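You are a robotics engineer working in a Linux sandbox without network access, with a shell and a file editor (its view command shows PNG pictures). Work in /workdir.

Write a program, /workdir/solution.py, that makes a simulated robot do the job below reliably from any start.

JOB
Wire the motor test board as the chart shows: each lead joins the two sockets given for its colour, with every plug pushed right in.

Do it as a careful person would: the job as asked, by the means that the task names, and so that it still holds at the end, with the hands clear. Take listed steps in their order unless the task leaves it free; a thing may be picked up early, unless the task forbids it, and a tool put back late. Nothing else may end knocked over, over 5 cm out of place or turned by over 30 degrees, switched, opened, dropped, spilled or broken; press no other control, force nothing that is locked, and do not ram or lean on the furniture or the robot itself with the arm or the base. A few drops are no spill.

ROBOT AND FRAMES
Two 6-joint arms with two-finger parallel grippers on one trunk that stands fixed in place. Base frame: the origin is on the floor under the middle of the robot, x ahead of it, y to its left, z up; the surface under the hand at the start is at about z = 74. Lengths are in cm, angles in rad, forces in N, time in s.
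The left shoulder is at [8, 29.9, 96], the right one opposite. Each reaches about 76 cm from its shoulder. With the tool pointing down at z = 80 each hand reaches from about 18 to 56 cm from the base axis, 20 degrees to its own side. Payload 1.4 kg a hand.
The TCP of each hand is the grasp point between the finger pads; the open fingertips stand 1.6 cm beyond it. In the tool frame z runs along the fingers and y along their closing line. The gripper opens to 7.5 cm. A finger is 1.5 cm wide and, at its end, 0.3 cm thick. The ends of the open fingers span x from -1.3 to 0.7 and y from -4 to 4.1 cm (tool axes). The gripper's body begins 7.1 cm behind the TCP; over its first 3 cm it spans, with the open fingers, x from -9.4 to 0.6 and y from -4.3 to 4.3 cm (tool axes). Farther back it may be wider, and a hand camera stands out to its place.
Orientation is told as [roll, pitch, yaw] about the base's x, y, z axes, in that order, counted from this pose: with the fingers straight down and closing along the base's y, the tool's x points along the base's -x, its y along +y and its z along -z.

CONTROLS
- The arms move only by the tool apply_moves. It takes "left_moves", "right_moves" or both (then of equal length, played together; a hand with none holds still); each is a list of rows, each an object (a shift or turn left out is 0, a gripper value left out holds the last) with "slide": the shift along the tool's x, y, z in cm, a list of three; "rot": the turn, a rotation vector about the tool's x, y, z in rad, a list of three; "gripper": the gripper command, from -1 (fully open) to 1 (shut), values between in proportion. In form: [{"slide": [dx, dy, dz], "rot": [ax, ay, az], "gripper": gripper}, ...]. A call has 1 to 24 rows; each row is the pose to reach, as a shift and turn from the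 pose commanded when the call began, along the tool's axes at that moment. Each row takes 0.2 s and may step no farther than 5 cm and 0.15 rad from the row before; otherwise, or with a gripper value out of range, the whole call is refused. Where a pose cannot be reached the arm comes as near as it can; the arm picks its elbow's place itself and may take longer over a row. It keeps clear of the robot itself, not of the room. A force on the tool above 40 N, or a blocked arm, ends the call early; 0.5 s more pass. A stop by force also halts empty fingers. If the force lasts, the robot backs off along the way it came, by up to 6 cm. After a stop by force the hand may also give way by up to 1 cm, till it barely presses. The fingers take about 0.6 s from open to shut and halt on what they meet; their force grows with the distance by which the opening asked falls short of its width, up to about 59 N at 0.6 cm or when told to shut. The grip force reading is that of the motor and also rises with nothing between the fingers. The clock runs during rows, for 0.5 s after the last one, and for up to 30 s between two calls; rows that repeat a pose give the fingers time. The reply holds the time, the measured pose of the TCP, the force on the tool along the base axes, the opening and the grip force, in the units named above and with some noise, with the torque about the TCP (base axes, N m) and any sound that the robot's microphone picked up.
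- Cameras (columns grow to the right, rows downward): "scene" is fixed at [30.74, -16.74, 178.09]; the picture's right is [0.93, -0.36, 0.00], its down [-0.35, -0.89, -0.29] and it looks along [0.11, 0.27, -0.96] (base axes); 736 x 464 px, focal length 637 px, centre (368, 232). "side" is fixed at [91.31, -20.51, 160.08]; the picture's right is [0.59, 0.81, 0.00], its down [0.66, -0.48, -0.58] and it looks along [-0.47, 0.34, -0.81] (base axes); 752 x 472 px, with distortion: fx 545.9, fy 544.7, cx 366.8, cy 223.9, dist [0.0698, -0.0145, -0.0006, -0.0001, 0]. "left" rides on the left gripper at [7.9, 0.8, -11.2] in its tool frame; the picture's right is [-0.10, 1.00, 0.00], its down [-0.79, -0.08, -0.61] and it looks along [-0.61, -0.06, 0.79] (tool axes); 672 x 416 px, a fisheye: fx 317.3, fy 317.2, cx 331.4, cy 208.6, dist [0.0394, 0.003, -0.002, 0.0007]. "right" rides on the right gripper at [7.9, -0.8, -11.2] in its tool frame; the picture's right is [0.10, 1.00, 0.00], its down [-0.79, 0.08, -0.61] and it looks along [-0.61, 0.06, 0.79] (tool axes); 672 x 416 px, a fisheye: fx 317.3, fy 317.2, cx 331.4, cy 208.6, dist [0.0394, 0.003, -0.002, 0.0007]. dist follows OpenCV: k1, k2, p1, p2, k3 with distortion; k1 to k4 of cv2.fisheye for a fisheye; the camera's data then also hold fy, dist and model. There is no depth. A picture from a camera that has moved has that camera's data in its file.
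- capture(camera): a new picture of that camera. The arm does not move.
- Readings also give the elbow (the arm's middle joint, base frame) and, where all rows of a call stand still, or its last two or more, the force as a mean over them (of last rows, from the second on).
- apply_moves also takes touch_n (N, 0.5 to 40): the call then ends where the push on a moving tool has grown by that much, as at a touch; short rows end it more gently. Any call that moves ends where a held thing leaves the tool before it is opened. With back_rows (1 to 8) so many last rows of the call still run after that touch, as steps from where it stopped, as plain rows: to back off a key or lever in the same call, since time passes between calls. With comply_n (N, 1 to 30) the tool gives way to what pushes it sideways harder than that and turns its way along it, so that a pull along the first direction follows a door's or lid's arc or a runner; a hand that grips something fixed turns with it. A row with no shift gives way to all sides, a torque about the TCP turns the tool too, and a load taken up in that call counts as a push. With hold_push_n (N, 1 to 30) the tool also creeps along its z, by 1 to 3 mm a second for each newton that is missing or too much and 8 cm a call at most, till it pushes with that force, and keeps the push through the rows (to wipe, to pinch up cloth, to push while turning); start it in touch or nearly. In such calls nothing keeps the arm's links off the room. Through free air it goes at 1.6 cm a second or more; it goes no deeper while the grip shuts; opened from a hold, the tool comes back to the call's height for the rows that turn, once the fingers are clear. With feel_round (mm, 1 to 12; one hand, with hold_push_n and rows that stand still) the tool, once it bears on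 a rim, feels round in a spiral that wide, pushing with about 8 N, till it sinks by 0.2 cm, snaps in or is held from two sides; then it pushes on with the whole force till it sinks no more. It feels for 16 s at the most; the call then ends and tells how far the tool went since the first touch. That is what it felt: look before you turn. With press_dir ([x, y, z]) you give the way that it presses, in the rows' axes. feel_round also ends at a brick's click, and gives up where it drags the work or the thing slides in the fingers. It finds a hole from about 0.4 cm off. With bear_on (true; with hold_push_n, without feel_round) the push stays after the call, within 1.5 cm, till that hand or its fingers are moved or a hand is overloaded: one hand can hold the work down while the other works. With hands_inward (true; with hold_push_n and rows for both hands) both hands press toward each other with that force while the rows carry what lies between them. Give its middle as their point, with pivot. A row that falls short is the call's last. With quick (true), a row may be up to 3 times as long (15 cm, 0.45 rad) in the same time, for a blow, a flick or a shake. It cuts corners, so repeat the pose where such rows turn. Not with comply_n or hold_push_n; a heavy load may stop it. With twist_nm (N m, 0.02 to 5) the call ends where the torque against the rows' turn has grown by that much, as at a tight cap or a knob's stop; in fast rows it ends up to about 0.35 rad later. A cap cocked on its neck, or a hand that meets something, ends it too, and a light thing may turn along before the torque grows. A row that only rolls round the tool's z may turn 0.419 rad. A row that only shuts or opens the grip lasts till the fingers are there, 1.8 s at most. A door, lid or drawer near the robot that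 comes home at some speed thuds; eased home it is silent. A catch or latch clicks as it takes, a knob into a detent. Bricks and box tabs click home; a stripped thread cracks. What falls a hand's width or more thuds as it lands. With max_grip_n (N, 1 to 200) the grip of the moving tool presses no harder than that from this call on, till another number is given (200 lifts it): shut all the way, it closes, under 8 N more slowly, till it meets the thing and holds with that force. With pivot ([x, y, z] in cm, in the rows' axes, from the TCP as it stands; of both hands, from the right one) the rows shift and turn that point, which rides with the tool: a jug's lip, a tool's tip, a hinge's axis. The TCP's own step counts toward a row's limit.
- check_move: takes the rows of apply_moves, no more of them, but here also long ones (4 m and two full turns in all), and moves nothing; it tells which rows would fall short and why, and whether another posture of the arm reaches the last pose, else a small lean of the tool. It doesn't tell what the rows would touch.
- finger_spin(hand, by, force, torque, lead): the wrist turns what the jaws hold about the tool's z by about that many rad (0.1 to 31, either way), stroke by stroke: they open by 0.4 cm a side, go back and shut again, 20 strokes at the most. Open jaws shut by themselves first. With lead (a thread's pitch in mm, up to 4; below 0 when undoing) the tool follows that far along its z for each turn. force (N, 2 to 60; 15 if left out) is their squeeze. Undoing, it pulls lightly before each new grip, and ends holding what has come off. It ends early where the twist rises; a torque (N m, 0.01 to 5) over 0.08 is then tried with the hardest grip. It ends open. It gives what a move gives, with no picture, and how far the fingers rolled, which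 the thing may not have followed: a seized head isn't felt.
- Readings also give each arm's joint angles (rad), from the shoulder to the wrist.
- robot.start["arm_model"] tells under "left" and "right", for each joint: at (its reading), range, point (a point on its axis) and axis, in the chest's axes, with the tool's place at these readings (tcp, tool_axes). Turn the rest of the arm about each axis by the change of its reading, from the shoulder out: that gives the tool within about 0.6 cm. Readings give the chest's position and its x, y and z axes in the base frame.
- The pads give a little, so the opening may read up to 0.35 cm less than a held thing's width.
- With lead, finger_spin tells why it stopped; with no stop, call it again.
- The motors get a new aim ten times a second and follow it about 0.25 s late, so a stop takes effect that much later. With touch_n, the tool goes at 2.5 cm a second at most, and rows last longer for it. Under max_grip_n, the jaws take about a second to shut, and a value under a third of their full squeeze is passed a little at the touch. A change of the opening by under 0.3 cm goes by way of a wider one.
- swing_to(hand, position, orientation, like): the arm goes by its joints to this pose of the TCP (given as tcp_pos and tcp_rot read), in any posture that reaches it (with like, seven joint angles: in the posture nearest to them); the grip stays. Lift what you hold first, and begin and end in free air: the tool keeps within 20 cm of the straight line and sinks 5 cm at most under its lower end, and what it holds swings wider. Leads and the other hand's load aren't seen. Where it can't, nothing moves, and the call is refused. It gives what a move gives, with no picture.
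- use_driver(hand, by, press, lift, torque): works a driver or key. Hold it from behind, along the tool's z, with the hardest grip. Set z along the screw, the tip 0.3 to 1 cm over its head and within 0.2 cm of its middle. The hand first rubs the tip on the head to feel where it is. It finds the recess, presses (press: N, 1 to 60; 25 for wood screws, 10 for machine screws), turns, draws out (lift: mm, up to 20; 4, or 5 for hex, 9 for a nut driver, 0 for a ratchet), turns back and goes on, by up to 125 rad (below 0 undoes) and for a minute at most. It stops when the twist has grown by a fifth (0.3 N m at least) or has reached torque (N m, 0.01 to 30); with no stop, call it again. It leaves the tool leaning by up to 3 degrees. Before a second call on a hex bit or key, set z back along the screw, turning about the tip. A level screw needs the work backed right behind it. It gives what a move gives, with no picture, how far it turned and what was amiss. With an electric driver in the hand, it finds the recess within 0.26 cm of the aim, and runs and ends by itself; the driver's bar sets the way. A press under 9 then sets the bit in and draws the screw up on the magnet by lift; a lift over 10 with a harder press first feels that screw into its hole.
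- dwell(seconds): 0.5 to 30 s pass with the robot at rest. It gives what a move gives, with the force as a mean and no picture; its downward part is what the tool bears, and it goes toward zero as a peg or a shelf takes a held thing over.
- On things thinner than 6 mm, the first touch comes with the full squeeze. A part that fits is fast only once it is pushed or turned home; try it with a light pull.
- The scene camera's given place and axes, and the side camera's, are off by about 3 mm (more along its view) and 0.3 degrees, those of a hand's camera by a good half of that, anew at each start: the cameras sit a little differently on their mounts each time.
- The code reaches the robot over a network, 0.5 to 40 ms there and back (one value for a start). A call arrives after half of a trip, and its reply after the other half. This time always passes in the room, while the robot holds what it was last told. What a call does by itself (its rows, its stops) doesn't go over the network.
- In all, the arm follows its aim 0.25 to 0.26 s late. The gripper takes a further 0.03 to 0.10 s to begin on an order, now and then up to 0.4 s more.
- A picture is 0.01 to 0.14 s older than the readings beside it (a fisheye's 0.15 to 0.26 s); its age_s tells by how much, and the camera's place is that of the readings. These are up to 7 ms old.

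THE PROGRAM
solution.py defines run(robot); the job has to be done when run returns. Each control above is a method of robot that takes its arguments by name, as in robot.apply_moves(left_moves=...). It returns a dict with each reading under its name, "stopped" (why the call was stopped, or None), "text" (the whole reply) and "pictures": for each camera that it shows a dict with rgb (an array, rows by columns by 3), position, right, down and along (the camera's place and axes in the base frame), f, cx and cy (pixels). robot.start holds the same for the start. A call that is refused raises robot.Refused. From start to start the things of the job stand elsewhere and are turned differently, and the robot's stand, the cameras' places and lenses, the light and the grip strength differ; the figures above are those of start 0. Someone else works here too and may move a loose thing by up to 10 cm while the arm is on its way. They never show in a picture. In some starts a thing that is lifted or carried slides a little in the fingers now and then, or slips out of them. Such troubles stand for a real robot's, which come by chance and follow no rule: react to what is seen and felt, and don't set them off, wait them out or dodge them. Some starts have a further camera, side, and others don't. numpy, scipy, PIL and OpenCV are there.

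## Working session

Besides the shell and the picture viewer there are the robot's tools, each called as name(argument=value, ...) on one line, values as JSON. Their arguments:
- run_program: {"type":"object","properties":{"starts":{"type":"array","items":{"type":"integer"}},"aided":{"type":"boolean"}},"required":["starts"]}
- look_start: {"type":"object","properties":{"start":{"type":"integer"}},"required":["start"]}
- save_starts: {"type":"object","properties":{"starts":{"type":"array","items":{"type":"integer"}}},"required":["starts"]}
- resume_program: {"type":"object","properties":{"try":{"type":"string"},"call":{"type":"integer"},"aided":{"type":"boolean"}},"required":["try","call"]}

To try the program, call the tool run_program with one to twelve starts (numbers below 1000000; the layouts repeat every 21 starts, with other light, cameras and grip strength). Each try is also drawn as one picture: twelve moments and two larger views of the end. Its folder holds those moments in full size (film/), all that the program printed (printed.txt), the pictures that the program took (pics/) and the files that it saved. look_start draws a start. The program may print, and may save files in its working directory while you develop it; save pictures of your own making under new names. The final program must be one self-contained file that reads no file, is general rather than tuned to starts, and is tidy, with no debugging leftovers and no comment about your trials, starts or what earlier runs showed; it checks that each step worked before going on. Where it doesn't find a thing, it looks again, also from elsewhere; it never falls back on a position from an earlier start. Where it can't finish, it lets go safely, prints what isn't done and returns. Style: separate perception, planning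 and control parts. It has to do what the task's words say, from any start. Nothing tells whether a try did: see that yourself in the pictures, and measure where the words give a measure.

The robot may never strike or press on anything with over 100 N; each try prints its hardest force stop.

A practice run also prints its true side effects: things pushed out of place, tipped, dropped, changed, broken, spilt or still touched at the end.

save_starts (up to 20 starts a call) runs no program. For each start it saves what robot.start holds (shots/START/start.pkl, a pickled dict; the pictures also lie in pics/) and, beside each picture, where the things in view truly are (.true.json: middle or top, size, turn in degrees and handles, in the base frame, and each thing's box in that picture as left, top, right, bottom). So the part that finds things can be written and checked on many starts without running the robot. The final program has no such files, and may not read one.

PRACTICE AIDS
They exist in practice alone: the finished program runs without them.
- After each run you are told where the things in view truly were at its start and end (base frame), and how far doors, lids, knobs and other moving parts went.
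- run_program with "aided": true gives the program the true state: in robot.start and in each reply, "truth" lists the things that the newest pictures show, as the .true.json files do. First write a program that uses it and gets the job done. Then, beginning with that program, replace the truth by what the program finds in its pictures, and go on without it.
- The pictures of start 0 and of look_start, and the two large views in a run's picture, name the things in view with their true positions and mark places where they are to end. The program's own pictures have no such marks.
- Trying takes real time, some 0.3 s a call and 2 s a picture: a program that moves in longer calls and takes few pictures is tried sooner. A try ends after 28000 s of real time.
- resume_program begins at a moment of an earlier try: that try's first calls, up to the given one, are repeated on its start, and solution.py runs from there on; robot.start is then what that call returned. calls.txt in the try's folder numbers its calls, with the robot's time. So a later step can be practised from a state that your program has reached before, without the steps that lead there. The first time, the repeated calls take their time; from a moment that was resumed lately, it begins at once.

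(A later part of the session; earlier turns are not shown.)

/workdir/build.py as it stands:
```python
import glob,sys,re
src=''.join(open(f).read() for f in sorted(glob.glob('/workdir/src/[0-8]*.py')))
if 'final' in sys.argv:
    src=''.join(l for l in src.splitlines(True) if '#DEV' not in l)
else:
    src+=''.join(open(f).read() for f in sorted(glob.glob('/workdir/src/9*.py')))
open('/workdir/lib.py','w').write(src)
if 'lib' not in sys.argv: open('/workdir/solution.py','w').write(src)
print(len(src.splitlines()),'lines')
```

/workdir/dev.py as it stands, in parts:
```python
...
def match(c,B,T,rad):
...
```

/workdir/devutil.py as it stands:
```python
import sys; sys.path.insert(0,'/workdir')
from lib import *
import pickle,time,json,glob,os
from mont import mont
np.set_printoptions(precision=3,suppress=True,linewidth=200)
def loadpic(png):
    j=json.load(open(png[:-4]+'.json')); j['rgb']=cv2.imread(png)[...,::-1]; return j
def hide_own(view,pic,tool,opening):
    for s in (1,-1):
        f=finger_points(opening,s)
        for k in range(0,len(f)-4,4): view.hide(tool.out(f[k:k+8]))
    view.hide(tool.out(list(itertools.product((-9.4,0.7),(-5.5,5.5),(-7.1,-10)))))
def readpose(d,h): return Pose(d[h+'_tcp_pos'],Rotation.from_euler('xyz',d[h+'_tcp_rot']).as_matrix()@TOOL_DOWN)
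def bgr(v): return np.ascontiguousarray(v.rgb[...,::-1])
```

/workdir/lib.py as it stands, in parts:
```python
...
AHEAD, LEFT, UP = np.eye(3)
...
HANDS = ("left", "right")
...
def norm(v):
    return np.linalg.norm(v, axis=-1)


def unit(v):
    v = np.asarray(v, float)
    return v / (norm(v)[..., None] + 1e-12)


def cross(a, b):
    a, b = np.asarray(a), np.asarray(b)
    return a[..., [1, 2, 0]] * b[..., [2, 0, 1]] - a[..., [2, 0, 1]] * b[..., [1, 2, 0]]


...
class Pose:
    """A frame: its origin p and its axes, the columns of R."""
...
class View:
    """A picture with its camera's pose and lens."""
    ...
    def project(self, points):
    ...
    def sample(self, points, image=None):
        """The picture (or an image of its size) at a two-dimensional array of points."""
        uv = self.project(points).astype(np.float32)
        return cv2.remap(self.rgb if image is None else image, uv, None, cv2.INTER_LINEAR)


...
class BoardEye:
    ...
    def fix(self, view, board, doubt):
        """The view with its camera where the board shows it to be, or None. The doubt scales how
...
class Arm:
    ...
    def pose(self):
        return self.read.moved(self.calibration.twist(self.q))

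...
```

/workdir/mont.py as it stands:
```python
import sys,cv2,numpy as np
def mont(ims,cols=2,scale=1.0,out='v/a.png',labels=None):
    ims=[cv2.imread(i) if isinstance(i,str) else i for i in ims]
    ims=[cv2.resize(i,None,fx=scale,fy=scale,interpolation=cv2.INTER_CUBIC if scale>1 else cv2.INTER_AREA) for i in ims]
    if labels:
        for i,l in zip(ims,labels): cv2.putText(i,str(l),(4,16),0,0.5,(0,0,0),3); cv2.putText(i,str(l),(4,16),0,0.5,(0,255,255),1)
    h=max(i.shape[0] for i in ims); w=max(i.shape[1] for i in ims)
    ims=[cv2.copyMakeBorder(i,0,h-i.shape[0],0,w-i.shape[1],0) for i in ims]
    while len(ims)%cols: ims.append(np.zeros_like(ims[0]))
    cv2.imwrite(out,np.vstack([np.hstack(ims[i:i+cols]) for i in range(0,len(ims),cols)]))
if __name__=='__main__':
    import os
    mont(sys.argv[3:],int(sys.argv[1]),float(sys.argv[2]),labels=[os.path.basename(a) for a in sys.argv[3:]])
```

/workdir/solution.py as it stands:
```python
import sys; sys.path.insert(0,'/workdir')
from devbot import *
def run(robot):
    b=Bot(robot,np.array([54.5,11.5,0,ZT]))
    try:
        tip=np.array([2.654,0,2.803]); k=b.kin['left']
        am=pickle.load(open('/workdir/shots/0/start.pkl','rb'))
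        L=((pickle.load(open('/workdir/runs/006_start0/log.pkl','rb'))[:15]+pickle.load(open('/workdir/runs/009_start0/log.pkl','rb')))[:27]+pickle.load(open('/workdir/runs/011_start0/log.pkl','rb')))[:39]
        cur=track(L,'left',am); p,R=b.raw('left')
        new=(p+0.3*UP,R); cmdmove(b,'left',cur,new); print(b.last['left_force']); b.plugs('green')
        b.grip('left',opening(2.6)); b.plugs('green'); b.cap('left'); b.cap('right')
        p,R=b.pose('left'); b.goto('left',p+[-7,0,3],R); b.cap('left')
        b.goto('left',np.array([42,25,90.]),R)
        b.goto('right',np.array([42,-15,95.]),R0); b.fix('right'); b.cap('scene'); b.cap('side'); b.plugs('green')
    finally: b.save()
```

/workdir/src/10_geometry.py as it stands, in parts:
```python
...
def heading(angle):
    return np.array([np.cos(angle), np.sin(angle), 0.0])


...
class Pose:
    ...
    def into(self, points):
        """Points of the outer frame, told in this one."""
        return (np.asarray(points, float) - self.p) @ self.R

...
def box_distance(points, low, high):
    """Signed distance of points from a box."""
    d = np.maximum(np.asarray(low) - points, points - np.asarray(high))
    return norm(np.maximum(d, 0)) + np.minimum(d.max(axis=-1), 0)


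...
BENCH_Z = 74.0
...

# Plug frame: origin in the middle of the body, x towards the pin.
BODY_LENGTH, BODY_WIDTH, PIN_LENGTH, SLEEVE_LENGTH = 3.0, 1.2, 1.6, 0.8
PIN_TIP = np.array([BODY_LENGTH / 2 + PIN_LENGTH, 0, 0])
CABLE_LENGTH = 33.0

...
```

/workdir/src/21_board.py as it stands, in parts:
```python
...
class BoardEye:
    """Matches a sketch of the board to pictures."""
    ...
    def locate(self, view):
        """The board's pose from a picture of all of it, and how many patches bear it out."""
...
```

View /workdir/v/a.png

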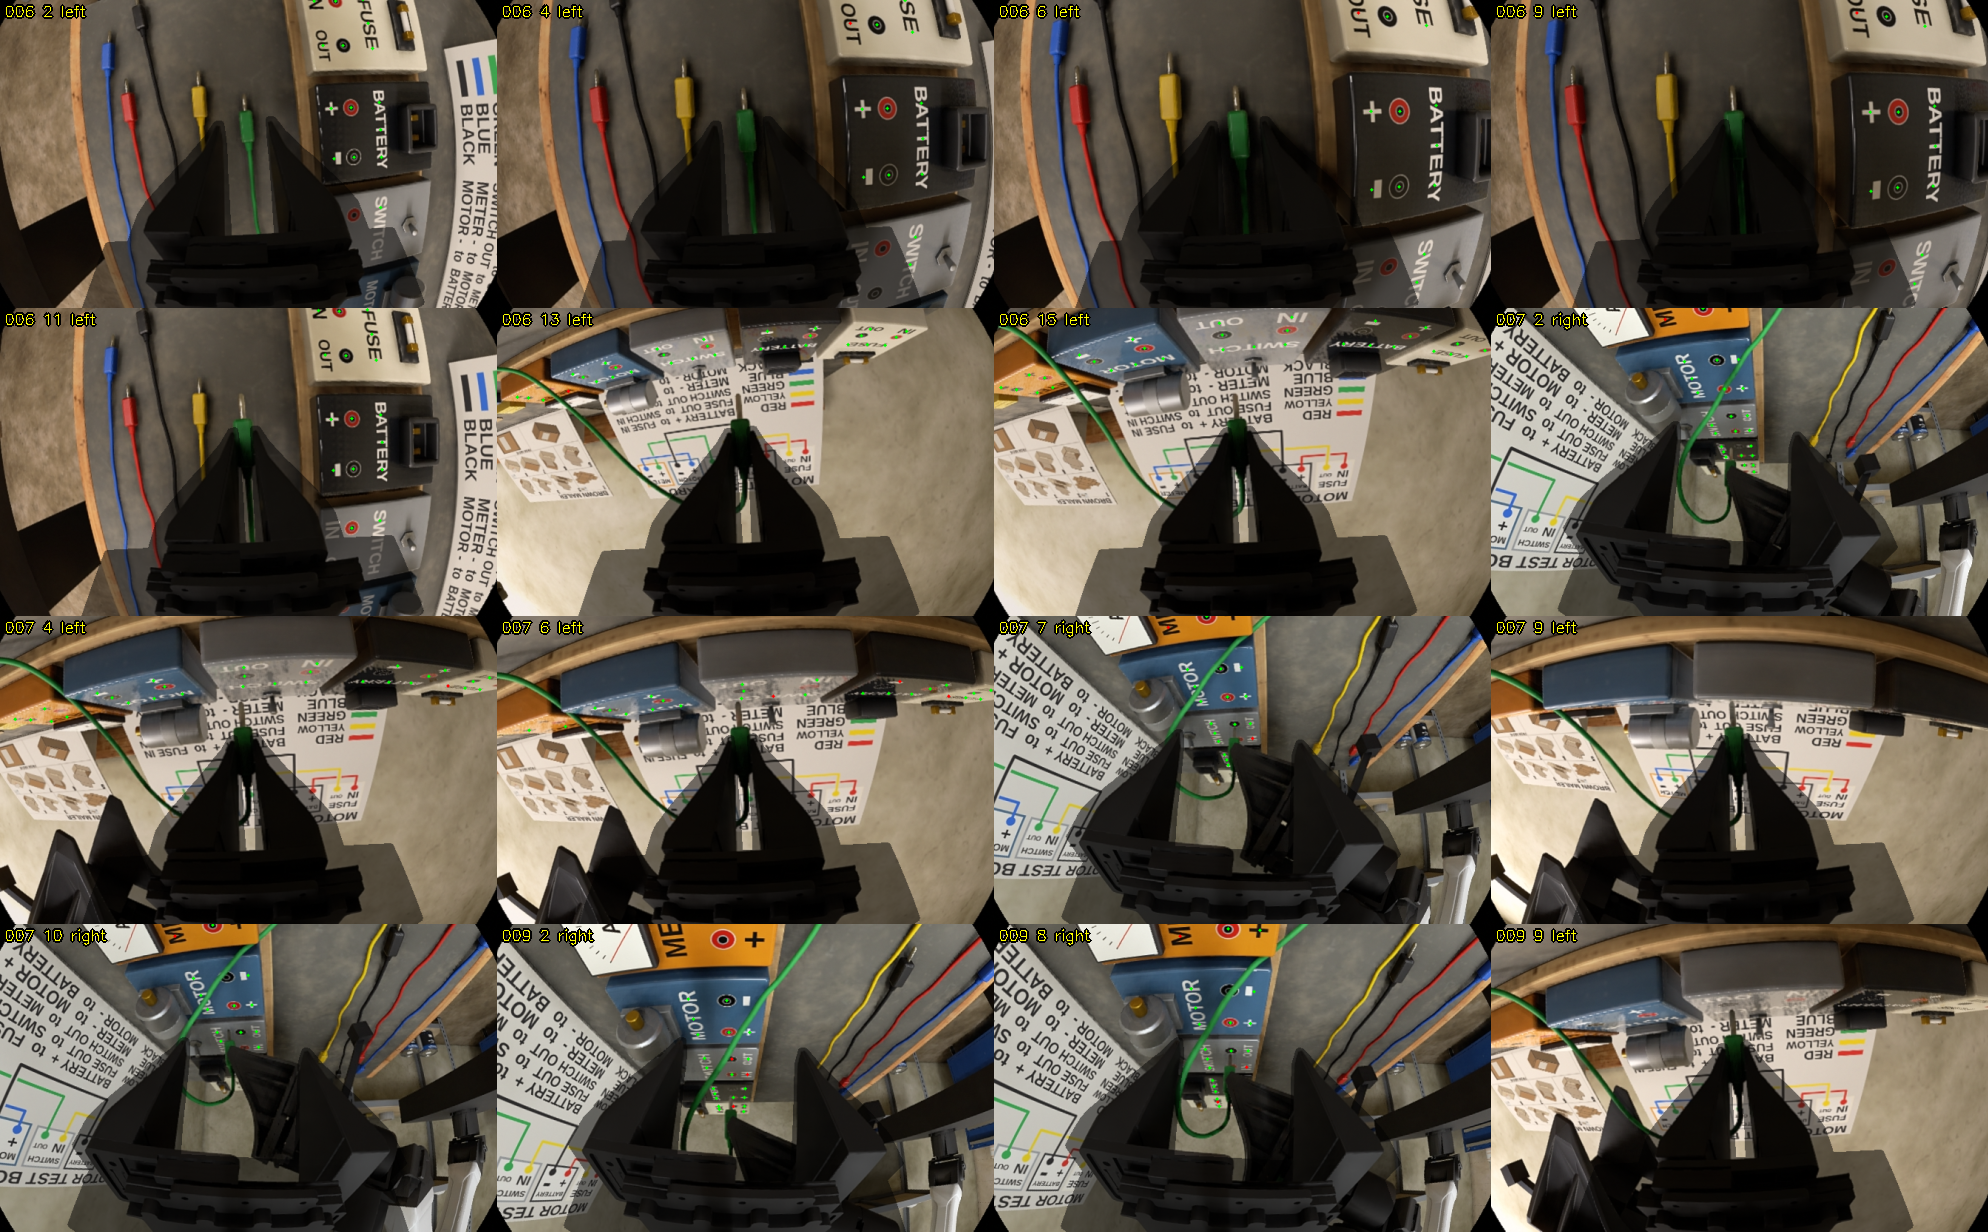

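```bash
cd /workdir; cat >> devutil.py <<'E'
def trueplugs(things):
    "colour, body centre, axis"
    out=[]
    for t in things:
        if t['name'].endswith(' plug'):
            c=t['name'].split()[0]; p=np.array(t['centre']); L=[u for u in things if u['name']==c+' test lead']
            a=None
            if L:
                C=np.array(L[0]['corners']); e=C[np.argmin(np.abs(norm(C-p)-2.5))]
                if abs(norm(e-p)-2.5)<.3: a=unit(p-e)
            out.append((c,p-(0.4*a if a is not None else 0),a))
    return out
def shot(s):
    d=pickle.load(open(f'/workdir/shots/{s}/start.pkl','rb')); th={}
    for f in glob.glob(f'/workdir/shots/{s}/pics/*.true.json'):
        for t in json.load(open(f))['things']: th[(t['name'],tuple(t['centre']))]=t
    return d,list(th.values())
E
cat > /tmp/t4.py <<'E'
import sys; sys.path.insert(0,'/workdir')
from devutil import *
eye=BoardEye(); store={}
for s in range(40):
    d,th=shot(s)
    b,n=max((eye.locate(View(d['pictures'][c])) for c in('side','scene') if c in d['pictures']),key=lambda r:r[1])
    # true board pose: snap to the grid of stands
    b=Pose([round((b.p[0]-44.5)/5)*5+44.5,round((b.p[1]-11.5)/5)*5+11.5,78],np.eye(3)); vs={}
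    for c in d['pictures']:
        v=View(d['pictures'][c])
        if c in HANDS: hide_own(v,None,readpose(d,c),7.5)
        f=eye.fix(v,b,3 if c in HANDS else 0.6)
        if f is not None: vs[c]=(d['pictures'][c],f.pose.p,f.pose.R,f.hidden)
    store[s]=(b.p,vs,trueplugs(th))
pickle.dump(store,open('/workdir/v/fixed.pkl','wb'))
E
python3 /tmp/t4.py; cat >> devutil.py <<'E'
def fixedviews():
    for s,(bp,vs,tp) in pickle.load(open('/workdir/v/fixed.pkl','rb')).items():
        V={}
        for c,(pic,p,R,hid) in vs.items():
            v=View(pic); v.pose=Pose(p,R); v.hidden=hid; V[c]=v
        yield s,Pose(bp,np.eye(3)),V,tp
E
cat > /tmp/t5.py <<'E'
import sys; sys.path.insert(0,'/workdir')
from devutil import *
S={}
for s,b,V,tp in fixedviews():
    for c,v in V.items():
        X,Y=np.meshgrid(np.arange(-22,-6,.5),np.arange(-20,20,.5)); G=b.out(np.dstack([X,Y,0*X-4]))
        bench=v.sample(G).reshape(-1,3); bench=np.median(bench[bench.max(1)>0],0)
        def add(k,P):
            u=v.project(P).round().astype(int)
            if 3<u[0]<v.rgb.shape[1]-3 and 3<u[1]<v.rgb.shape[0]-3 and not v.hidden[u[1],u[0]]:
                px=v.rgb[u[1],u[0]].astype(np.float32); w=px/bench*bench.mean()
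                S.setdefault(k,[]).append(np.r_[cv2.cvtColor(px[None,None],cv2.COLOR_RGB2HSV)[0,0],cv2.cvtColor(w[None,None].astype(np.float32),cv2.COLOR_RGB2HSV)[0,0]/[1,1,bench.mean()]])
        for col,p,a in tp: add(col,p)
        add('meter',b.out([1.3,-19.2,0])); add('motor',b.out([1.3,-9.6,0])); add('wood',b.out([-3.8,0,-2.8])); add('fuse',b.out([1.3,19.2,0])); add('batt',b.out([1.3,9.6,0]))
        S.setdefault('bench',[]).append(np.r_[cv2.cvtColor(bench[None,None].astype(np.float32),cv2.COLOR_RGB2HSV)[0,0],bench])
for k,v in S.items():
    v=np.array(v)
    if k=='red': v[:,[0,3]]=(v[:,[0,3]]+180)%360-180
    print(k,len(v)); print(np.percentile(v,[5,25,50,75,95],axis=0).T.round(2).tolist())
E
python3 /tmp/t5.py
```

```text
blue 293
[[60.0, 220.0, 221.08, 222.29, 224.78], [0.13, 0.43, 0.59, 0.7, 0.77], [89.6, 178.0, 206.0, 228.0, 255.0], [220.8, 223.37, 224.19, 225.11, 227.76], [0.24, 0.53, 0.67, 0.76, 0.81], [0.77, 1.89, 2.19, 2.41, 2.65]]
red 307
[[1.44, 3.8, 4.76, 5.59, 9.98], [0.22, 0.51, 0.69, 0.8, 0.86], [119.3, 187.5, 212.0, 235.5, 255.0], [-31.28, -4.81, 0.2, 2.57, 4.14], [0.17, 0.45, 0.63, 0.75, 0.83], [0.99, 1.68, 1.84, 1.98, 2.17]]
black 310
[[15.0, 30.0, 37.5, 48.0, 210.0], [0.02, 0.06, 0.1, 0.17, 0.31], [29.0, 43.0, 62.0, 100.0, 163.55], [35.83, 227.7, 235.34, 248.26, 319.04], [0.03, 0.07, 0.1, 0.12, 0.17], [0.28, 0.4, 0.59, 0.95, 1.43]]
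yellow 311
[[46.29, 48.88, 50.58, 52.37, 57.4], [0.35, 0.59, 0.78, 0.88, 0.93], [173.0, 204.5, 227.0, 244.5, 255.0], [49.48, 51.76, 53.47, 55.13, 65.19], [0.25, 0.51, 0.73, 0.85, 0.91], [1.48, 1.79, 1.94, 2.09, 2.25]]
green 305
[[113.53, 124.19, 127.23, 129.9, 133.46], [0.22, 0.4, 0.55, 0.62, 0.66], [100.0, 137.0, 159.0, 185.0, 217.8], [133.65, 137.1, 139.23, 142.75, 156.67], [0.24, 0.43, 0.56, 0.64, 0.68], [1.02, 1.25, 1.48, 1.61, 1.8]]
meter 148
[[28.07, 32.28, 33.77, 35.32, 38.19], [0.22, 0.67, 0.79, 0.84, 0.9], [175.0, 203.0, 220.0, 237.0, 255.0], [25.19, 33.29, 34.35, 35.94, 39.72], [0.12, 0.61, 0.74, 0.81, 0.87], [1.56, 1.8, 1.91, 1.99, 2.25]]
motor 133
[[193.09, 204.29, 206.54, 208.18, 212.59], [0.08, 0.27, 0.36, 0.43, 0.47], [99.2, 119.0, 133.0, 147.0, 195.4], [212.76, 214.24, 215.41, 216.69, 220.64], [0.2, 0.39, 0.49, 0.53, 0.56], [1.23, 1.29, 1.38, 1.51, 1.9]]
wood 118
[[28.66, 33.0, 34.34, 35.97, 63.0], [0.04, 0.3, 0.43, 0.46, 0.5], [125.4, 157.0, 176.0, 194.75, 223.45], [27.36, 29.89, 31.87, 36.03, 229.77], [0.12, 0.22, 0.31, 0.34, 0.36], [1.2, 1.4, 1.52, 1.64, 2.11]]
fuse 142
[[38.57, 42.0, 44.75, 50.2, 59.87], [0.08, 0.15, 0.18, 0.22, 0.29], [160.15, 194.25, 208.5, 226.0, 244.95], [19.56, 45.17, 127.64, 225.24, 325.18], [0.01, 0.01, 0.03, 0.04, 0.11], [1.44, 1.72, 1.83, 1.93, 2.11]]
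batt 125
[[20.0, 34.29, 42.86, 60.0, 226.4], [0.02, 0.06, 0.11, 0.16, 0.24], [34.2, 45.0, 57.0, 70.0, 143.2], [45.71, 221.3, 228.01, 232.83, 269.19], [0.02, 0.06, 0.09, 0.13, 0.18], [0.36, 0.45, 0.53, 0.62, 1.34]]
bench 159
[[35.55, 40.98, 45.0, 50.46, 60.37], [0.09, 0.14, 0.18, 0.22, 0.26], [93.9, 106.5, 115.0, 125.0, 145.0], [93.9, 106.5, 115.0, 125.0, 145.0], [88.0, 102.0, 111.0, 120.0, 139.0], [73.9, 86.5, 95.0, 104.0, 122.0]]
```

```bash
cd /workdir; cat > /tmp/t6.py <<'E'
import sys; sys.path.insert(0,'/workdir')
from devutil import *
ims=[]
for s,b,V,tp in fixedviews():
    if s%2: continue
    for col,p,a in tp:
        if col!='black' or a is None: continue
        for c in('left','right','scene'):
            if c not in V: ims.append(np.zeros((64,160,3),np.uint8)); continue
            T,L=np.meshgrid(np.arange(-4,4,.05),np.arange(-1.6,1.6,.05)); P=p+T[...,None]*a+L[...,None]*np.cross(UP,a)
            im=V[c].sample(P)[...,::-1].copy(); cv2.putText(im,f'{s}{c[0]}',(2,10),0,.35,(0,255,255)); ims.append(im)
mont(ims,12,1,out='/workdir/v/a.png')
E
python3 /tmp/t6.py
```

```text
(no output)
```

View /workdir/v/a.png

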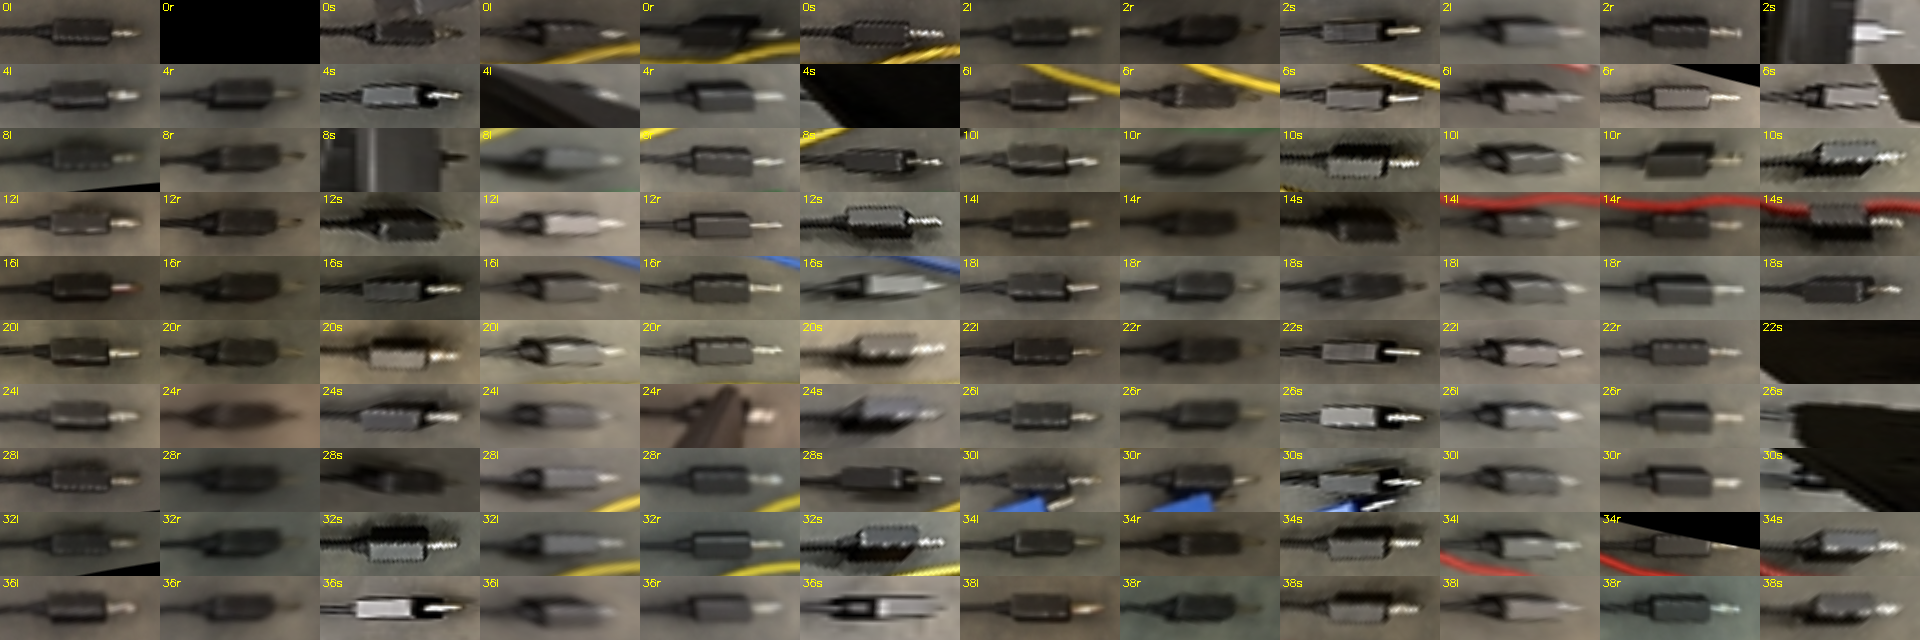

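```bash
cd /workdir; cat > src/22_plugs.py <<'E'


# ----------------------------------------------------------------------------------------------
# Perception: plugs
# ----------------------------------------------------------------------------------------------

# For each coloured lead: hue, its tolerance (degrees) and the saturation at which it begins.
HUES = {"red": (4, 15, 0.18), "yellow": (54, 13, 0.30), "green": (130, 45, 0.10), "blue": (224, 17, 0.08)}
COLOURS = (*HUES, "black")


def ramp(x, low, high):
    return np.clip((x - low) / (high - low), 0, 1)


@dataclass
class Plug:
    """A plug: the middle of its body, the way its pin points, and how well the pictures match."""
    colour: str
    centre: np.ndarray
    axis: np.ndarray
    score: float = 0.0

    @property
    def tip(self):
        return self.centre + PIN_TIP * self.axis

    def seen_from(self, frame):
        return Plug(self.colour, frame.into(self.centre), self.axis @ frame.R, self.score)

    def carried_by(self, frame):
        return Plug(self.colour, frame.out(self.centre), frame.R @ self.axis, self.score)


class Evidence:
    """For each pixel of a view, how much it looks like each lead and like a bright pin (0 to 1)."""

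    def __init__(self, view, distance):
        self.view = view
        rgb = view.rgb.astype(np.float32)
        hue = cv2.cvtColor(rgb, cv2.COLOR_RGB2HSV)[..., 0]
        saturation = np.ptp(rgb, axis=2) / (rgb.max(axis=2) + 12)
        self.maps = {colour: np.sqrt(ramp(saturation, start, 0.6))
                     * np.exp(-(((hue - middle + 180) % 360 - 180) / width) ** 4)
                     for colour, (middle, width, start) in HUES.items()}
        window = 2 * int(view.focal[0] / distance) + 1
        ground = cv2.resize(cv2.medianBlur(np.ascontiguousarray(view.rgb[::4, ::4]), window),
                            rgb.shape[1::-1]).astype(np.float32)
        ratio = np.log((rgb + 8) / (ground + 8))
        lighter, cooler = ratio.mean(axis=2), cv2.GaussianBlur(ratio[..., 2] - ratio[..., 0], (0, 0), 0.8)
        coloured = ramp(cv2.dilate(sum(self.maps.values()), np.ones((3, 3))), 0.35, 0.7)
        self.maps["black"] = np.maximum(ramp(-lighter, 0.08, 0.45), ramp(cooler, 0.03, 0.11)) * (1 - coloured)
        self.maps["pin"] = ramp(lighter, 0.05, 0.45) * (1 - coloured)
        self._votes = {}

    def votes(self, name):
        """A map from -0.5 (against) to 0.5 (for), and 0 where the robot is in the way."""
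        if name not in self._votes:
            self._votes[name] = ((self.maps[name] - 0.5) * ~self.view.hidden).astype(np.float32)
        return self._votes[name]


def edge_weights(outline, blur):
    """Weights just inside (adding up to 1) and just outside (to -1) of a signed distance's zero."""
    w = -outline * np.exp(-0.5 * (outline / blur) ** 2)
    return np.where(w > 0, w / w[w > 0].sum(), -w / w[w < 0].sum()).astype(np.float32)


def plug_pattern(along, across):
    """Weights over a plug's picture, for its own colour and for its pin."""
    points = np.dstack([along, across])
    half, rear = BODY_WIDTH / 2 + 0.07, -BODY_LENGTH / 2
    coloured = np.minimum.reduce([box_distance(points, (rear, -half), (-rear, half)),
                                  box_distance(points, (rear - SLEEVE_LENGTH, -0.36), (0, 0.36)),
                                  box_distance(points, (-9, -0.24), (0, 0.24))])
    pin = np.where(along > 0.2 - rear, box_distance(points, (0, -0.24), (PIN_TIP, 0.24)), 9)
    return edge_weights(np.where(along > -3.5, coloured, 9), 0.33), edge_weights(pin, 0.25)


class PlugEye:
    """Finds plugs and fits their poses to several views at once."""

    ALONG, ACROSS = np.arange(-3.4, 3.7, 0.2), np.arange(-1.4, 1.41, 0.175)
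    PIN_SHARE = 0.2
    STEP = 0.2  # cm a pixel, of the plan in which plugs are sought

    def __init__(self):
        self.body, self.pin = (w.ravel() for w in
                               plug_pattern(*np.meshgrid(self.ALONG, self.ACROSS, indexing="ij")))
        u, v = np.meshgrid(*[np.arange(-19, 20) * self.STEP] * 2, indexing="ij")
        self.yaws = np.arange(32) * np.pi / 16
        self.filters = [plug_pattern(u * np.cos(a) + v * np.sin(a), v * np.cos(a) - u * np.sin(a))[0]
                        for a in self.yaws]

    def scores(self, evidence, colour, centres, axes):
        """For each pose, how well one view bears it out (1 at best) and how much of it is in view."""
        view = evidence.view
        sight = unit(centres - view.pose.p)
        side = cross(axes, sight)
        slant = np.minimum(np.abs((axes * sight).sum(1)) / (norm(side) + 1e-6), 1.5)
        along = self.ALONG + 0.5 * slant[:, None] * np.interp(
            self.ALONG, (-2.6, -1.5, 1.5, 3.1), (0, -1, 1, 0))
        spine = view.project(centres[:, None] + along[..., None] * axes[:, None])
        rib = (view.project(centres + 0.5 * unit(side)) - view.project(centres - 0.5 * unit(side)))
        uv = (spine[:, :, None] + self.ACROSS[:, None] * rib[:, None, None]).reshape(len(centres), -1, 2)
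        body, pin, seen = (cv2.remap(image, uv.astype(np.float32), None, cv2.INTER_LINEAR) for image in
                           (evidence.votes(colour), evidence.votes("pin"), (~view.hidden).astype(np.float32)))
        return ((1 - self.PIN_SHARE) * body @ self.body + self.PIN_SHARE * pin @ self.pin,
                seen @ np.abs(self.body) / 2)

    def _joint(self, evidences, colour, centres, axes):
        """Sharper views count for more."""
        total, seen = 0, 0
        for evidence in evidences:
            weight = min(evidence.view.focal[0] / norm(centres[0] - evidence.view.pose.p), 16) ** 2
            score, part = self.scores(evidence, colour, centres, axes)
            total, seen = total + weight * score, seen + weight * part
        return total, seen

    def fit(self, evidences, colour, poses_of, spread, cost=None, rounds=9, tries=90):
        """The best plug among those that poses_of makes of small numbers, of about this spread."""
        random = np.random.default_rng(0)
        middle, scatter = np.zeros(len(spread)), np.diag(np.square(spread, dtype=float))
        scale = max(float(self._joint(evidences, colour, *poses_of(middle[None]))[1][0]), 30.0)
        for _ in range(rounds):
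            trials = random.multivariate_normal(middle, scatter, tries)
            centres, axes = poses_of(trials)
            value = self._joint(evidences, colour, centres, axes)[0] / scale
            value = value - (cost(centres, axes) if cost else 0)
            best = trials[np.argsort(-value)[:tries // 6]]
            middle, scatter = best.mean(0), 0.3 * scatter + 0.9 * np.cov(best.T)
        centres, axes = poses_of(middle[None])
        total, seen = self._joint(evidences, colour, centres, axes)
        return Plug(colour, centres[0], axes[0], float(total[0] / max(seen[0], 30.0)))

    def refine(self, evidences, plug, reach=0.25, rise=0.25):
        """A loose plug's pose near a guess; where the views leave it open, it lies level and low."""
        side = unit(cross(UP, plug.axis))

        def poses_of(x):
            return plug.centre + x[:, :3], unit(plug.axis + x[:, 3:4] * side + x[:, 4:] * cross(plug.axis, side))

        def cost(centres, axes):
            lift = centres[:, 2] - LYING_Z
            sunk = np.maximum(np.abs(axes[:, 2]) * BODY_LENGTH / 2 - lift, 0)
            return 0.04 * np.minimum(np.abs(lift), 1) + 0.15 * np.abs(axes[:, 2]) + 0.5 * sunk
        return self.fit(evidences, plug.colour, poses_of, [reach, reach, rise, 0.12, 0.4 * rise], cost)

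    def plan(self, evidences, name, points):
        """The views' mean vote at a grid of points."""
        total, seen = 0, 1e-3
        for evidence in evidences:
            view = evidence.view
            weight = (view.focal[0] / norm(points - view.pose.p)).astype(np.float32) ** 2
            both = view.sample(points, np.dstack([evidence.votes(name), (~view.hidden).astype(np.float32)]))
            total, seen = total + weight * both[..., 0], seen + weight * both[..., 1]
        return total / np.maximum(seen, 10)

    def search(self, evidences, colour, frame, low, high, count):
        """The likeliest plugs in a rectangle of a level frame, at its height."""
        x, y = np.meshgrid(np.arange(low[0], high[0], self.STEP), np.arange(low[1], high[1], self.STEP),
                           indexing="ij")
        points = frame.out(np.dstack([x, y, 0 * x]))
        plan = self.plan(evidences, colour, points)
        responses = np.array([cv2.filter2D(plan, -1, f) for f in self.filters])
        best, found = responses.max(axis=0), []
        for _ in range(count):
            i, j = np.unravel_index(best.argmax(), best.shape)
            if best[i, j] < 0.17:
                break
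            axis = frame.R @ heading(self.yaws[responses[:, i, j].argmax()])
            found.append(max((self.refine(evidences, Plug(colour, points[i, j], way)) for way in (axis, -axis)),
                             key=lambda plug: plug.score))
            best[norm(points - points[i, j]) < 2.2] = 0
        return sorted(found, key=lambda plug: -plug.score)
E
python3 - <<'E'
p='/workdir/src/10_geometry.py'; s=open(p).read()
s=s.replace('''# Plug frame: origin in the middle of the body, x towards the pin.
''','')
s=s.replace('''PIN_TIP = np.array([BODY_LENGTH / 2 + PIN_LENGTH, 0, 0])
''','''PIN_TIP = BODY_LENGTH / 2 + PIN_LENGTH  # from the middle of a plug's body
LYING_Z = BENCH_Z + BODY_WIDTH / 2
''')
open(p,'w').write(s)
E
python3 build.py lib
cat > /tmp/t7.py <<'E'
import sys; sys.path.insert(0,'/workdir')
from devutil import *
pe=PlugEye(); R={}; F={}; ims=[]
for s,b,V,tp in fixedviews():
    if s>=24: break
    t=time.time(); ev=[Evidence(V[h],35) for h in HANDS]; fr=Pose([*b.p[:2],LYING_Z+.1],b.R)
    for c in COLOURS:
        fs=pe.search(ev,c,fr,(-32,-38),(-4.5,30),3); used=set()
        for col,p,a in tp:
            if col!=c or a is None: continue
            vis=max(pe.scores(e,c,p[None],a[None])[1][0] for e in ev)
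            k=min(range(len(fs)),key=lambda i:norm(fs[i].centre-p)) if fs else None
            if k is None or norm(fs[k].centre-p)>1.5:
                if vis>.8: print(s,c,'missed',p,'vis',vis)
                continue
            used.add(k); f=fs[k]; d=f.centre-p
            if vis>.8: R.setdefault(c,[]).append([f.score,d@a,d@np.cross(UP,a),d[2],np.degrees(np.arctan2(np.cross(a,f.axis)[2],a@f.axis)),np.degrees(f.axis[2])])
            if vis>.8 and (a@f.axis<.95 or f.score<.3 or norm(d)>.5): print(s,c,'bad',R[c][-1])
        for k,f in enumerate(fs):
            if k not in used:
                F.setdefault(c,[]).append(round(f.score,2))
                if f.score>.3: print(s,c,'false',b.into(f.centre),f.score)
    if s in(2,6): ims+= [np.clip(ev[0].maps['black']*255,0,255).astype(np.uint8),np.clip(ev[1].maps['black']*255,0,255).astype(np.uint8)]
print(time.time()-t)
for c in R: print(c,len(R[c]),'\n',np.percentile(R[c],[0,10,50,90,100],axis=0).T.round(2).tolist(),'\n false',sorted(F.get(c,[]))[::-1][:12])
mont(ims,2,1.3,out='/workdir/v/a.png')
E
python3 /tmp/t7.py
```

```text
773 lines
0 red false [-21.704 -22.154  -3.006] 0.6854236128235539
0 yellow false [-13.359  12.42   -3.198] 0.5612573924954077
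0 green false [ -9.369 -25.592  -3.025] 0.5665133726572329
0 blue false [-26.001 -15.991  -3.171] 0.6541512693746581
0 black false [-6.879 27.685 -3.363] 0.6323633665273872
1 red false [-21.917  12.782  -3.162] 0.637434716007224
1 yellow false [-12.283  19.322  -2.685] 0.6535988370057839
1 green false [-8.619 18.035 -2.595] 0.5891871023162482
1 blue false [-10.13    9.496  -3.318] 0.6071284709499276
1 black missed [32.684 19.7   74.6  ] vis 1.0
1 black false [-18.365 -17.913  -3.029] 0.6121806090395102
1 black false [-26.951 -15.127  -3.311] 0.5893874210856015
2 red false [-13.577   4.605  -3.374] 0.49775872005264676
2 yellow false [-11.89   17.017  -3.286] 0.5765788888975786
2 green bad [0.6568790330367943, np.float64(-0.64683740340276), np.float64(-0.28412186331906825), np.float64(0.4189172714677909), np.float64(-0.7433380601959265), np.float64(0.6188341391698488)]
2 green false [-8.737 16.294 -3.165] 0.6061405781355516
2 blue false [-23.233 -16.05   -2.912] 0.6847900890649027
2 black missed [39.8 22.5 74.6] vis 1.0
2 black missed [ 39.832 -14.701  74.6  ] vis 1.0
2 black false [-30.376  13.754  -2.209] 0.5491319174489553
2 black false [-10.203   8.218  -3.3  ] 0.5101651532006433
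2 black false [-9.365 26.577 -3.38 ] 0.41451224999414876
3 red false [ -7.562 -29.605  -2.887] 0.6395188926212034
3 yellow false [-12.852   5.496  -3.359] 0.5316811754888918
3 green false [-7.512 15.417 -3.066] 0.5803136155335133
3 blue false [-12.818 -26.282  -2.942] 0.7012933105834311
3 black missed [37.322  3.908 74.6  ] vis 1.0
3 black false [ -7.801 -18.727  -3.367] 0.614041193737681
3 black false [-30.093 -24.583  -3.348] 0.4941956400871277
4 red false [-21.692  14.707  -3.203] 0.6643148294229024
4 yellow missed [ 39.5 -22.   74.6] vis 1.0
4 yellow false [-9.553  7.992 -2.944] 0.6723370559289967
4 yellow false [-9.639 -9.901 -3.376] 0.46078386759669576
4 green false [ -6.936 -18.42   -3.112] 0.7178124049456667
4 blue false [-26.665 -26.108  -2.711] 0.6967630654073554
4 black missed [35.4 13.7 74.6] vis 1.0
4 black missed [ 34.8 -23.5  74.6] vis 1.0
4 black false [-7.901  5.921 -3.362] 0.6074674446032955
4 black false [ -8.313 -14.347  -3.343] 0.6002096448157163
4 black false [-8.132 -2.606 -3.373] 0.574080399529459
5 red false [-25.215  15.49   -3.289] 0.6462834996033999
5 yellow false [-13.068   8.377  -3.374] 0.47543816523415783
5 green bad [0.6510626848223356, np.float64(-0.6377667958717019), np.float64(-0.2782727896217344), np.float64(0.4189987842335654), np.float64(0.9078254395386979), np.float64(1.1995765993752527)]
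5 green false [ -8.955 -23.442  -3.36 ] 0.3796990206717563
5 blue false [-25.78    7.807  -3.28 ] 0.6674506552726471
5 black false [-26.858  13.514  -3.305] 0.5746722555923192
6 red bad [0.6867981504158104, np.float64(-0.6079730453960882), np.float64(-0.03808527138572412), np.float64(0.2678835383213709), np.float64(0.49198812748427995), np.float64(1.5701493888563223)]
6 red false [-21.129   9.595  -3.286] 0.6675063331580698
6 yellow false [-13.551 -13.677  -2.811] 0.673274458834982
6 green false [-14.029  20.862  -2.922] 0.6007337418875939
6 blue false [-14.681 -27.968  -2.928] 0.7522024625256312
6 black missed [32.068  7.601 74.6  ] vis 1.0
6 black missed [ 27.112 -29.116  74.6  ] vis 1.0
6 black false [-30.15   -7.2    -3.369] 0.555250346660614
6 black false [-30.14  -31.365  -3.363] 0.5478003025054932
6 black false [-30.262  -4.294  -3.365] 0.5328908562660217
7 red false [-19.421 -28.392  -3.02 ] 0.7011074791628695
7 yellow false [-13.94   10.088  -3.206] 0.6243389443132066
7 green false [-10.181 -17.38   -2.879] 0.5972073046078512
7 blue false [-25.4    16.006  -3.035] 0.7390944361686708
7 black bad [0.5938973978688421, np.float64(-0.5734447530951292), np.float64(-0.26972584723256504), np.float64(0.029667499355198856), np.float64(-174.30705290283186), np.float64(0.0922479095303969)]
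7 black false [-30.093  -5.908  -3.356] 0.4792468141525652
8 red false [-20.928  17.502  -2.951] 0.7155048847198485
8 yellow false [-11.399  12.483  -3.327] 0.6350370665334095
8 green false [-13.367  21.129  -3.119] 0.5848268459974885
8 blue bad [0.7407041320791992, np.float64(-0.659803455681369), np.float64(0.047750050297629375), np.float64(0.6388898362434077), np.float64(-0.9725017197865163), np.float64(-0.3692039526302837)]
8 blue false [-26.304  20.075  -2.991] 0.8140743374824524
8 black false [-22.069  13.226  -3.374] 0.5532733201980591
9 red false [-26.382  15.106  -2.993] 0.6864280700683594
9 yellow false [-13.762 -12.473  -2.76 ] 0.6322040963513708
9 green false [ -6.89  -18.709  -2.63 ] 0.5713981585993858
9 blue false [-17.814   5.029  -3.242] 0.6010828880585187
9 black missed [33.112  9.116 74.6  ] vis 1.0
9 black missed [ 39.168 -27.501  74.6  ] vis 1.0
9 black false [-26.922  11.244  -3.365] 0.6359978318214417
9 black false [-26.812  10.075  -3.033] 0.5971139669418335
9 black false [-26.908  -0.091  -3.355] 0.5445382523945465
10 red false [-18.198 -27.082  -3.149] 0.5726417845472074
10 yellow false [-11.837  14.653  -3.116] 0.5553058090181083
10 green false [-6.724  3.721 -3.344] 0.5134681871532378
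10 blue false [-26.647 -16.682  -2.988] 0.607253024261379
10 black false [-6.391 27.559 -3.346] 0.6680463547348753
11 red false [-10.192 -26.163  -2.967] 0.7359054217849663
11 yellow false [-13.786  10.801  -2.82 ] 0.6078534488893581
11 green false [-6.64  20.309 -3.247] 0.6132487498190359
11 blue missed [ 19.484 -15.     74.6  ] vis 0.87957716
11 blue false [-25.162   9.858  -3.159] 0.6504622305154703
11 blue false [-25.051 -24.691  -3.206] 0.5487101071233998
11 black false [-16.875  -3.779  -3.348] 0.4371798900200867
12 red false [-25.443  17.376  -2.048] 0.8293017148971558
12 yellow false [-12.244 -20.942  -2.752] 0.6617301693629156
12 green false [ -8.69  -20.596  -3.369] 0.510120348411903
12 blue false [-22.507  10.279  -3.134] 0.6928325295448303
12 black false [-15.431 -20.333  -3.121] 0.555517359417537
13 red false [-13.224 -28.622  -2.402] 0.6437757938058467
13 yellow false [-10.986  21.961  -3.056] 0.6104353492723655
13 green false [-7.623 17.324 -2.922] 0.577777546034261
13 blue false [-21.429 -24.886  -3.228] 0.5224736928939819
13 black false [-22.221  -3.723  -3.367] 0.5805434404254411
14 red false [-17.687 -30.285  -2.945] 0.7948398124701058
14 yellow false [-13.408 -14.759  -2.985] 0.7557332241539934
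14 green false [-9.994 20.799 -2.892] 0.5909193646319868
14 blue false [-26.588  11.855  -2.796] 0.6045772984202228
14 black false [-30.577  25.405  -3.121] 0.5393412088093863
15 red false [-21.012 -12.843  -3.055] 0.7070340421800764
15 yellow bad [0.45924214894601906, np.float64(-0.6609685916631746), np.float64(-0.039198802150703295), np.float64(0.144264227496663), np.float64(2.6200400423208476), np.float64(-1.8040345415016674)]
15 yellow false [ -9.419 -10.451  -3.377] 0.44593511652333245
15 green false [-7.058 19.91  -2.961] 0.547932600492977
15 blue false [-23.758 -22.828  -2.426] 0.645282506942749
15 black false [ -8.034 -21.1    -3.364] 0.6297148210148432
16 red false [-18.607  18.818  -3.102] 0.6360753535794089
16 yellow false [-11.322 -17.503  -3.319] 0.5446663088228438
16 green false [-7.416 20.475 -3.237] 0.5877531906539794
16 blue false [-15.755 -28.379  -2.967] 0.699186054582047
16 black missed [34.  30.1 74.6] vis 1.0
16 black false [-27.069  25.52   -3.321] 0.5002677074235333
16 black false [-26.937  23.181  -3.28 ] 0.4613411476307796
17 red false [-19.654  17.887  -3.092] 0.6425198787376645
17 yellow false [-11.628 -22.369  -3.238] 0.5653570078816755
17 green false [-8.447 14.32  -2.909] 0.5637114440915937
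17 blue false [-24.209  20.747  -2.917] 0.6993170374662482
17 black false [-19.299 -25.409  -2.764] 0.6078230467605715
18 red false [-16.725  28.79   -3.359] 0.4940647322105151
18 yellow false [-14.273 -19.751  -3.053] 0.7034337946547917
18 green false [ -8.707 -17.715  -2.523] 0.5950000540315473
18 blue false [-20.088 -24.028  -3.212] 0.5432713869286905
18 black bad [0.6294320283205128, np.float64(-0.9829744852180948), np.float64(-0.21678653179365737), np.float64(0.36556167254096295), np.float64(-3.017668035483932), np.float64(5.651338603554303)]
18 black false [-26.976 -13.692  -3.347] 0.6418614262212178
19 red false [-22.237  21.774  -3.233] 0.6655126173589441
19 yellow false [-15.259  22.413  -2.685] 0.6286201048313487
19 green false [-8.706 13.922 -3.178] 0.5506898074738674
19 blue false [-25.487  21.489  -3.199] 0.6610346282816844
19 black missed [31.  24.7 74.6] vis 1.0
19 black false [-26.64  -25.007  -3.292] 0.5440911512666573
19 black false [-26.718 -14.101  -2.837] 0.4907669084259442
20 red false [-20.718 -21.948  -3.177] 0.6144765939874572
20 yellow false [-13.531 -29.41   -2.878] 0.679169748379524
20 green false [ -4.676 -29.658  -3.038] 0.6932549262980449
20 blue false [-21.669   4.706  -3.181] 0.5599155802140235
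20 blue false [-22.001  -0.211  -3.312] 0.3640085597820111
20 black false [-15.363 -21.346  -2.793] 0.6111892675969318
21 red false [-20.985  13.386  -3.029] 0.6557915465100108
21 yellow bad [0.7447008820402343, np.float64(-0.49620467515083616), np.float64(-0.13327675745644468), np.float64(0.21662415313497263), np.float64(-0.738955876427762), np.float64(0.673424724662391)]
21 yellow false [-14.623 -20.924  -3.329] 0.4873244419627715
21 green bad [0.6201446167486528, np.float64(-0.8888218938263603), np.float64(-0.2605919328549243), np.float64(0.39432159666749556), np.float64(-3.087115843252811), np.float64(5.603252210493036)]
21 green false [ -9.159 -23.664  -3.316] 0.4274988028367359
21 blue false [-23.449  19.027  -2.262] 0.6482947921394651
21 black false [-17.646  14.859  -3.38 ] 0.43887329880083265
22 red false [-22.307 -22.503  -2.562] 0.6883395018133552
22 yellow false [-13.648 -16.032  -2.64 ] 0.6781913656296233
22 green false [-8.304 18.453 -3.14 ] 0.6317213098397462
22 blue false [-11.687 -25.606  -2.951] 0.6864564242096317
22 black missed [32.684 19.7   74.6  ] vis 1.0
22 black false [-30.501  25.068  -2.832] 0.6545257568359375
22 black false [-18.398 -17.715  -2.827] 0.6181566679625773
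23 red false [-13.739   3.802  -3.349] 0.5119919667658047
23 yellow false [-11.886  16.945  -3.327] 0.5840221734412901
23 green false [ -7.946 -18.534  -3.302] 0.4816257158376739
23 blue false [-23.292 -15.987  -2.648] 0.674780031339092
23 black missed [39.8 22.5 74.6] vis 1.0
23 black missed [ 39.832 -14.701  74.6  ] vis 1.0
23 black false [-30.103 -30.157  -3.326] 0.5355574210494524
23 black false [-30.313  -2.666  -3.369] 0.5040703405405466
23 black false [-9.621  4.291 -3.374] 0.48687597441965946
3.3431289196014404
red 48 
 [[0.69, 0.75, 0.8, 0.83, 0.87], [-0.61, -0.12, -0.04, 0.04, 0.08], [-0.09, -0.05, 0.01, 0.06, 0.1], [0.02, 0.04, 0.06, 0.08, 0.27], [-2.8, -1.28, 0.3, 1.66, 2.27], [-0.37, -0.2, 0.05, 0.37, 1.57]] 
 false [0.83, 0.79, 0.74, 0.72, 0.71, 0.7, 0.69, 0.69, 0.69, 0.67, 0.67, 0.66]
yellow 47 
 [[0.46, 0.7, 0.77, 0.82, 0.87], [-0.66, -0.12, -0.03, 0.04, 0.09], [-0.13, -0.07, -0.01, 0.03, 0.08], [0.02, 0.04, 0.06, 0.11, 0.22], [-2.34, -1.35, -0.02, 0.78, 2.62], [-1.8, -0.34, -0.0, 0.27, 0.85]] 
 false [0.76, 0.7, 0.68, 0.68, 0.67, 0.67, 0.66, 0.65, 0.64, 0.63, 0.63, 0.62]
green 48 
 [[0.62, 0.68, 0.75, 0.78, 0.81], [-0.89, -0.34, -0.06, 0.03, 0.06], [-0.28, -0.11, -0.02, 0.05, 0.13], [0.03, 0.04, 0.07, 0.15, 0.42], [-3.09, -1.11, 0.14, 1.68, 2.23], [-0.69, -0.36, -0.07, 0.47, 5.6]] 
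 false [0.72, 0.69, 0.63, 0.61, 0.61, 0.6, 0.6, 0.6, 0.59, 0.59, 0.59, 0.58]
blue 46 
 [[0.68, 0.74, 0.78, 0.81, 0.85], [-0.66, -0.13, -0.05, -0.0, 0.07], [-0.07, -0.05, -0.0, 0.05, 0.08], [0.03, 0.03, 0.05, 0.09, 0.64], [-2.3, -1.2, 0.28, 1.44, 2.22], [-0.44, -0.3, -0.07, 0.14, 0.47]] 
 false [0.81, 0.75, 0.74, 0.7, 0.7, 0.7, 0.7, 0.69, 0.69, 0.68, 0.67, 0.67]
black 33 
 [[0.56, 0.59, 0.64, 0.71, 0.73], [-0.98, -0.24, -0.17, -0.03, 0.03], [-0.27, -0.11, -0.02, 0.06, 0.08], [-0.09, 0.02, 0.04, 0.08, 0.37], [-174.31, -1.62, -0.41, 1.09, 1.53], [-0.49, -0.16, 0.14, 0.5, 5.65]] 
 false [0.67, 0.65, 0.64, 0.64, 0.63, 0.63, 0.62, 0.61, 0.61, 0.61, 0.61, 0.61]
```

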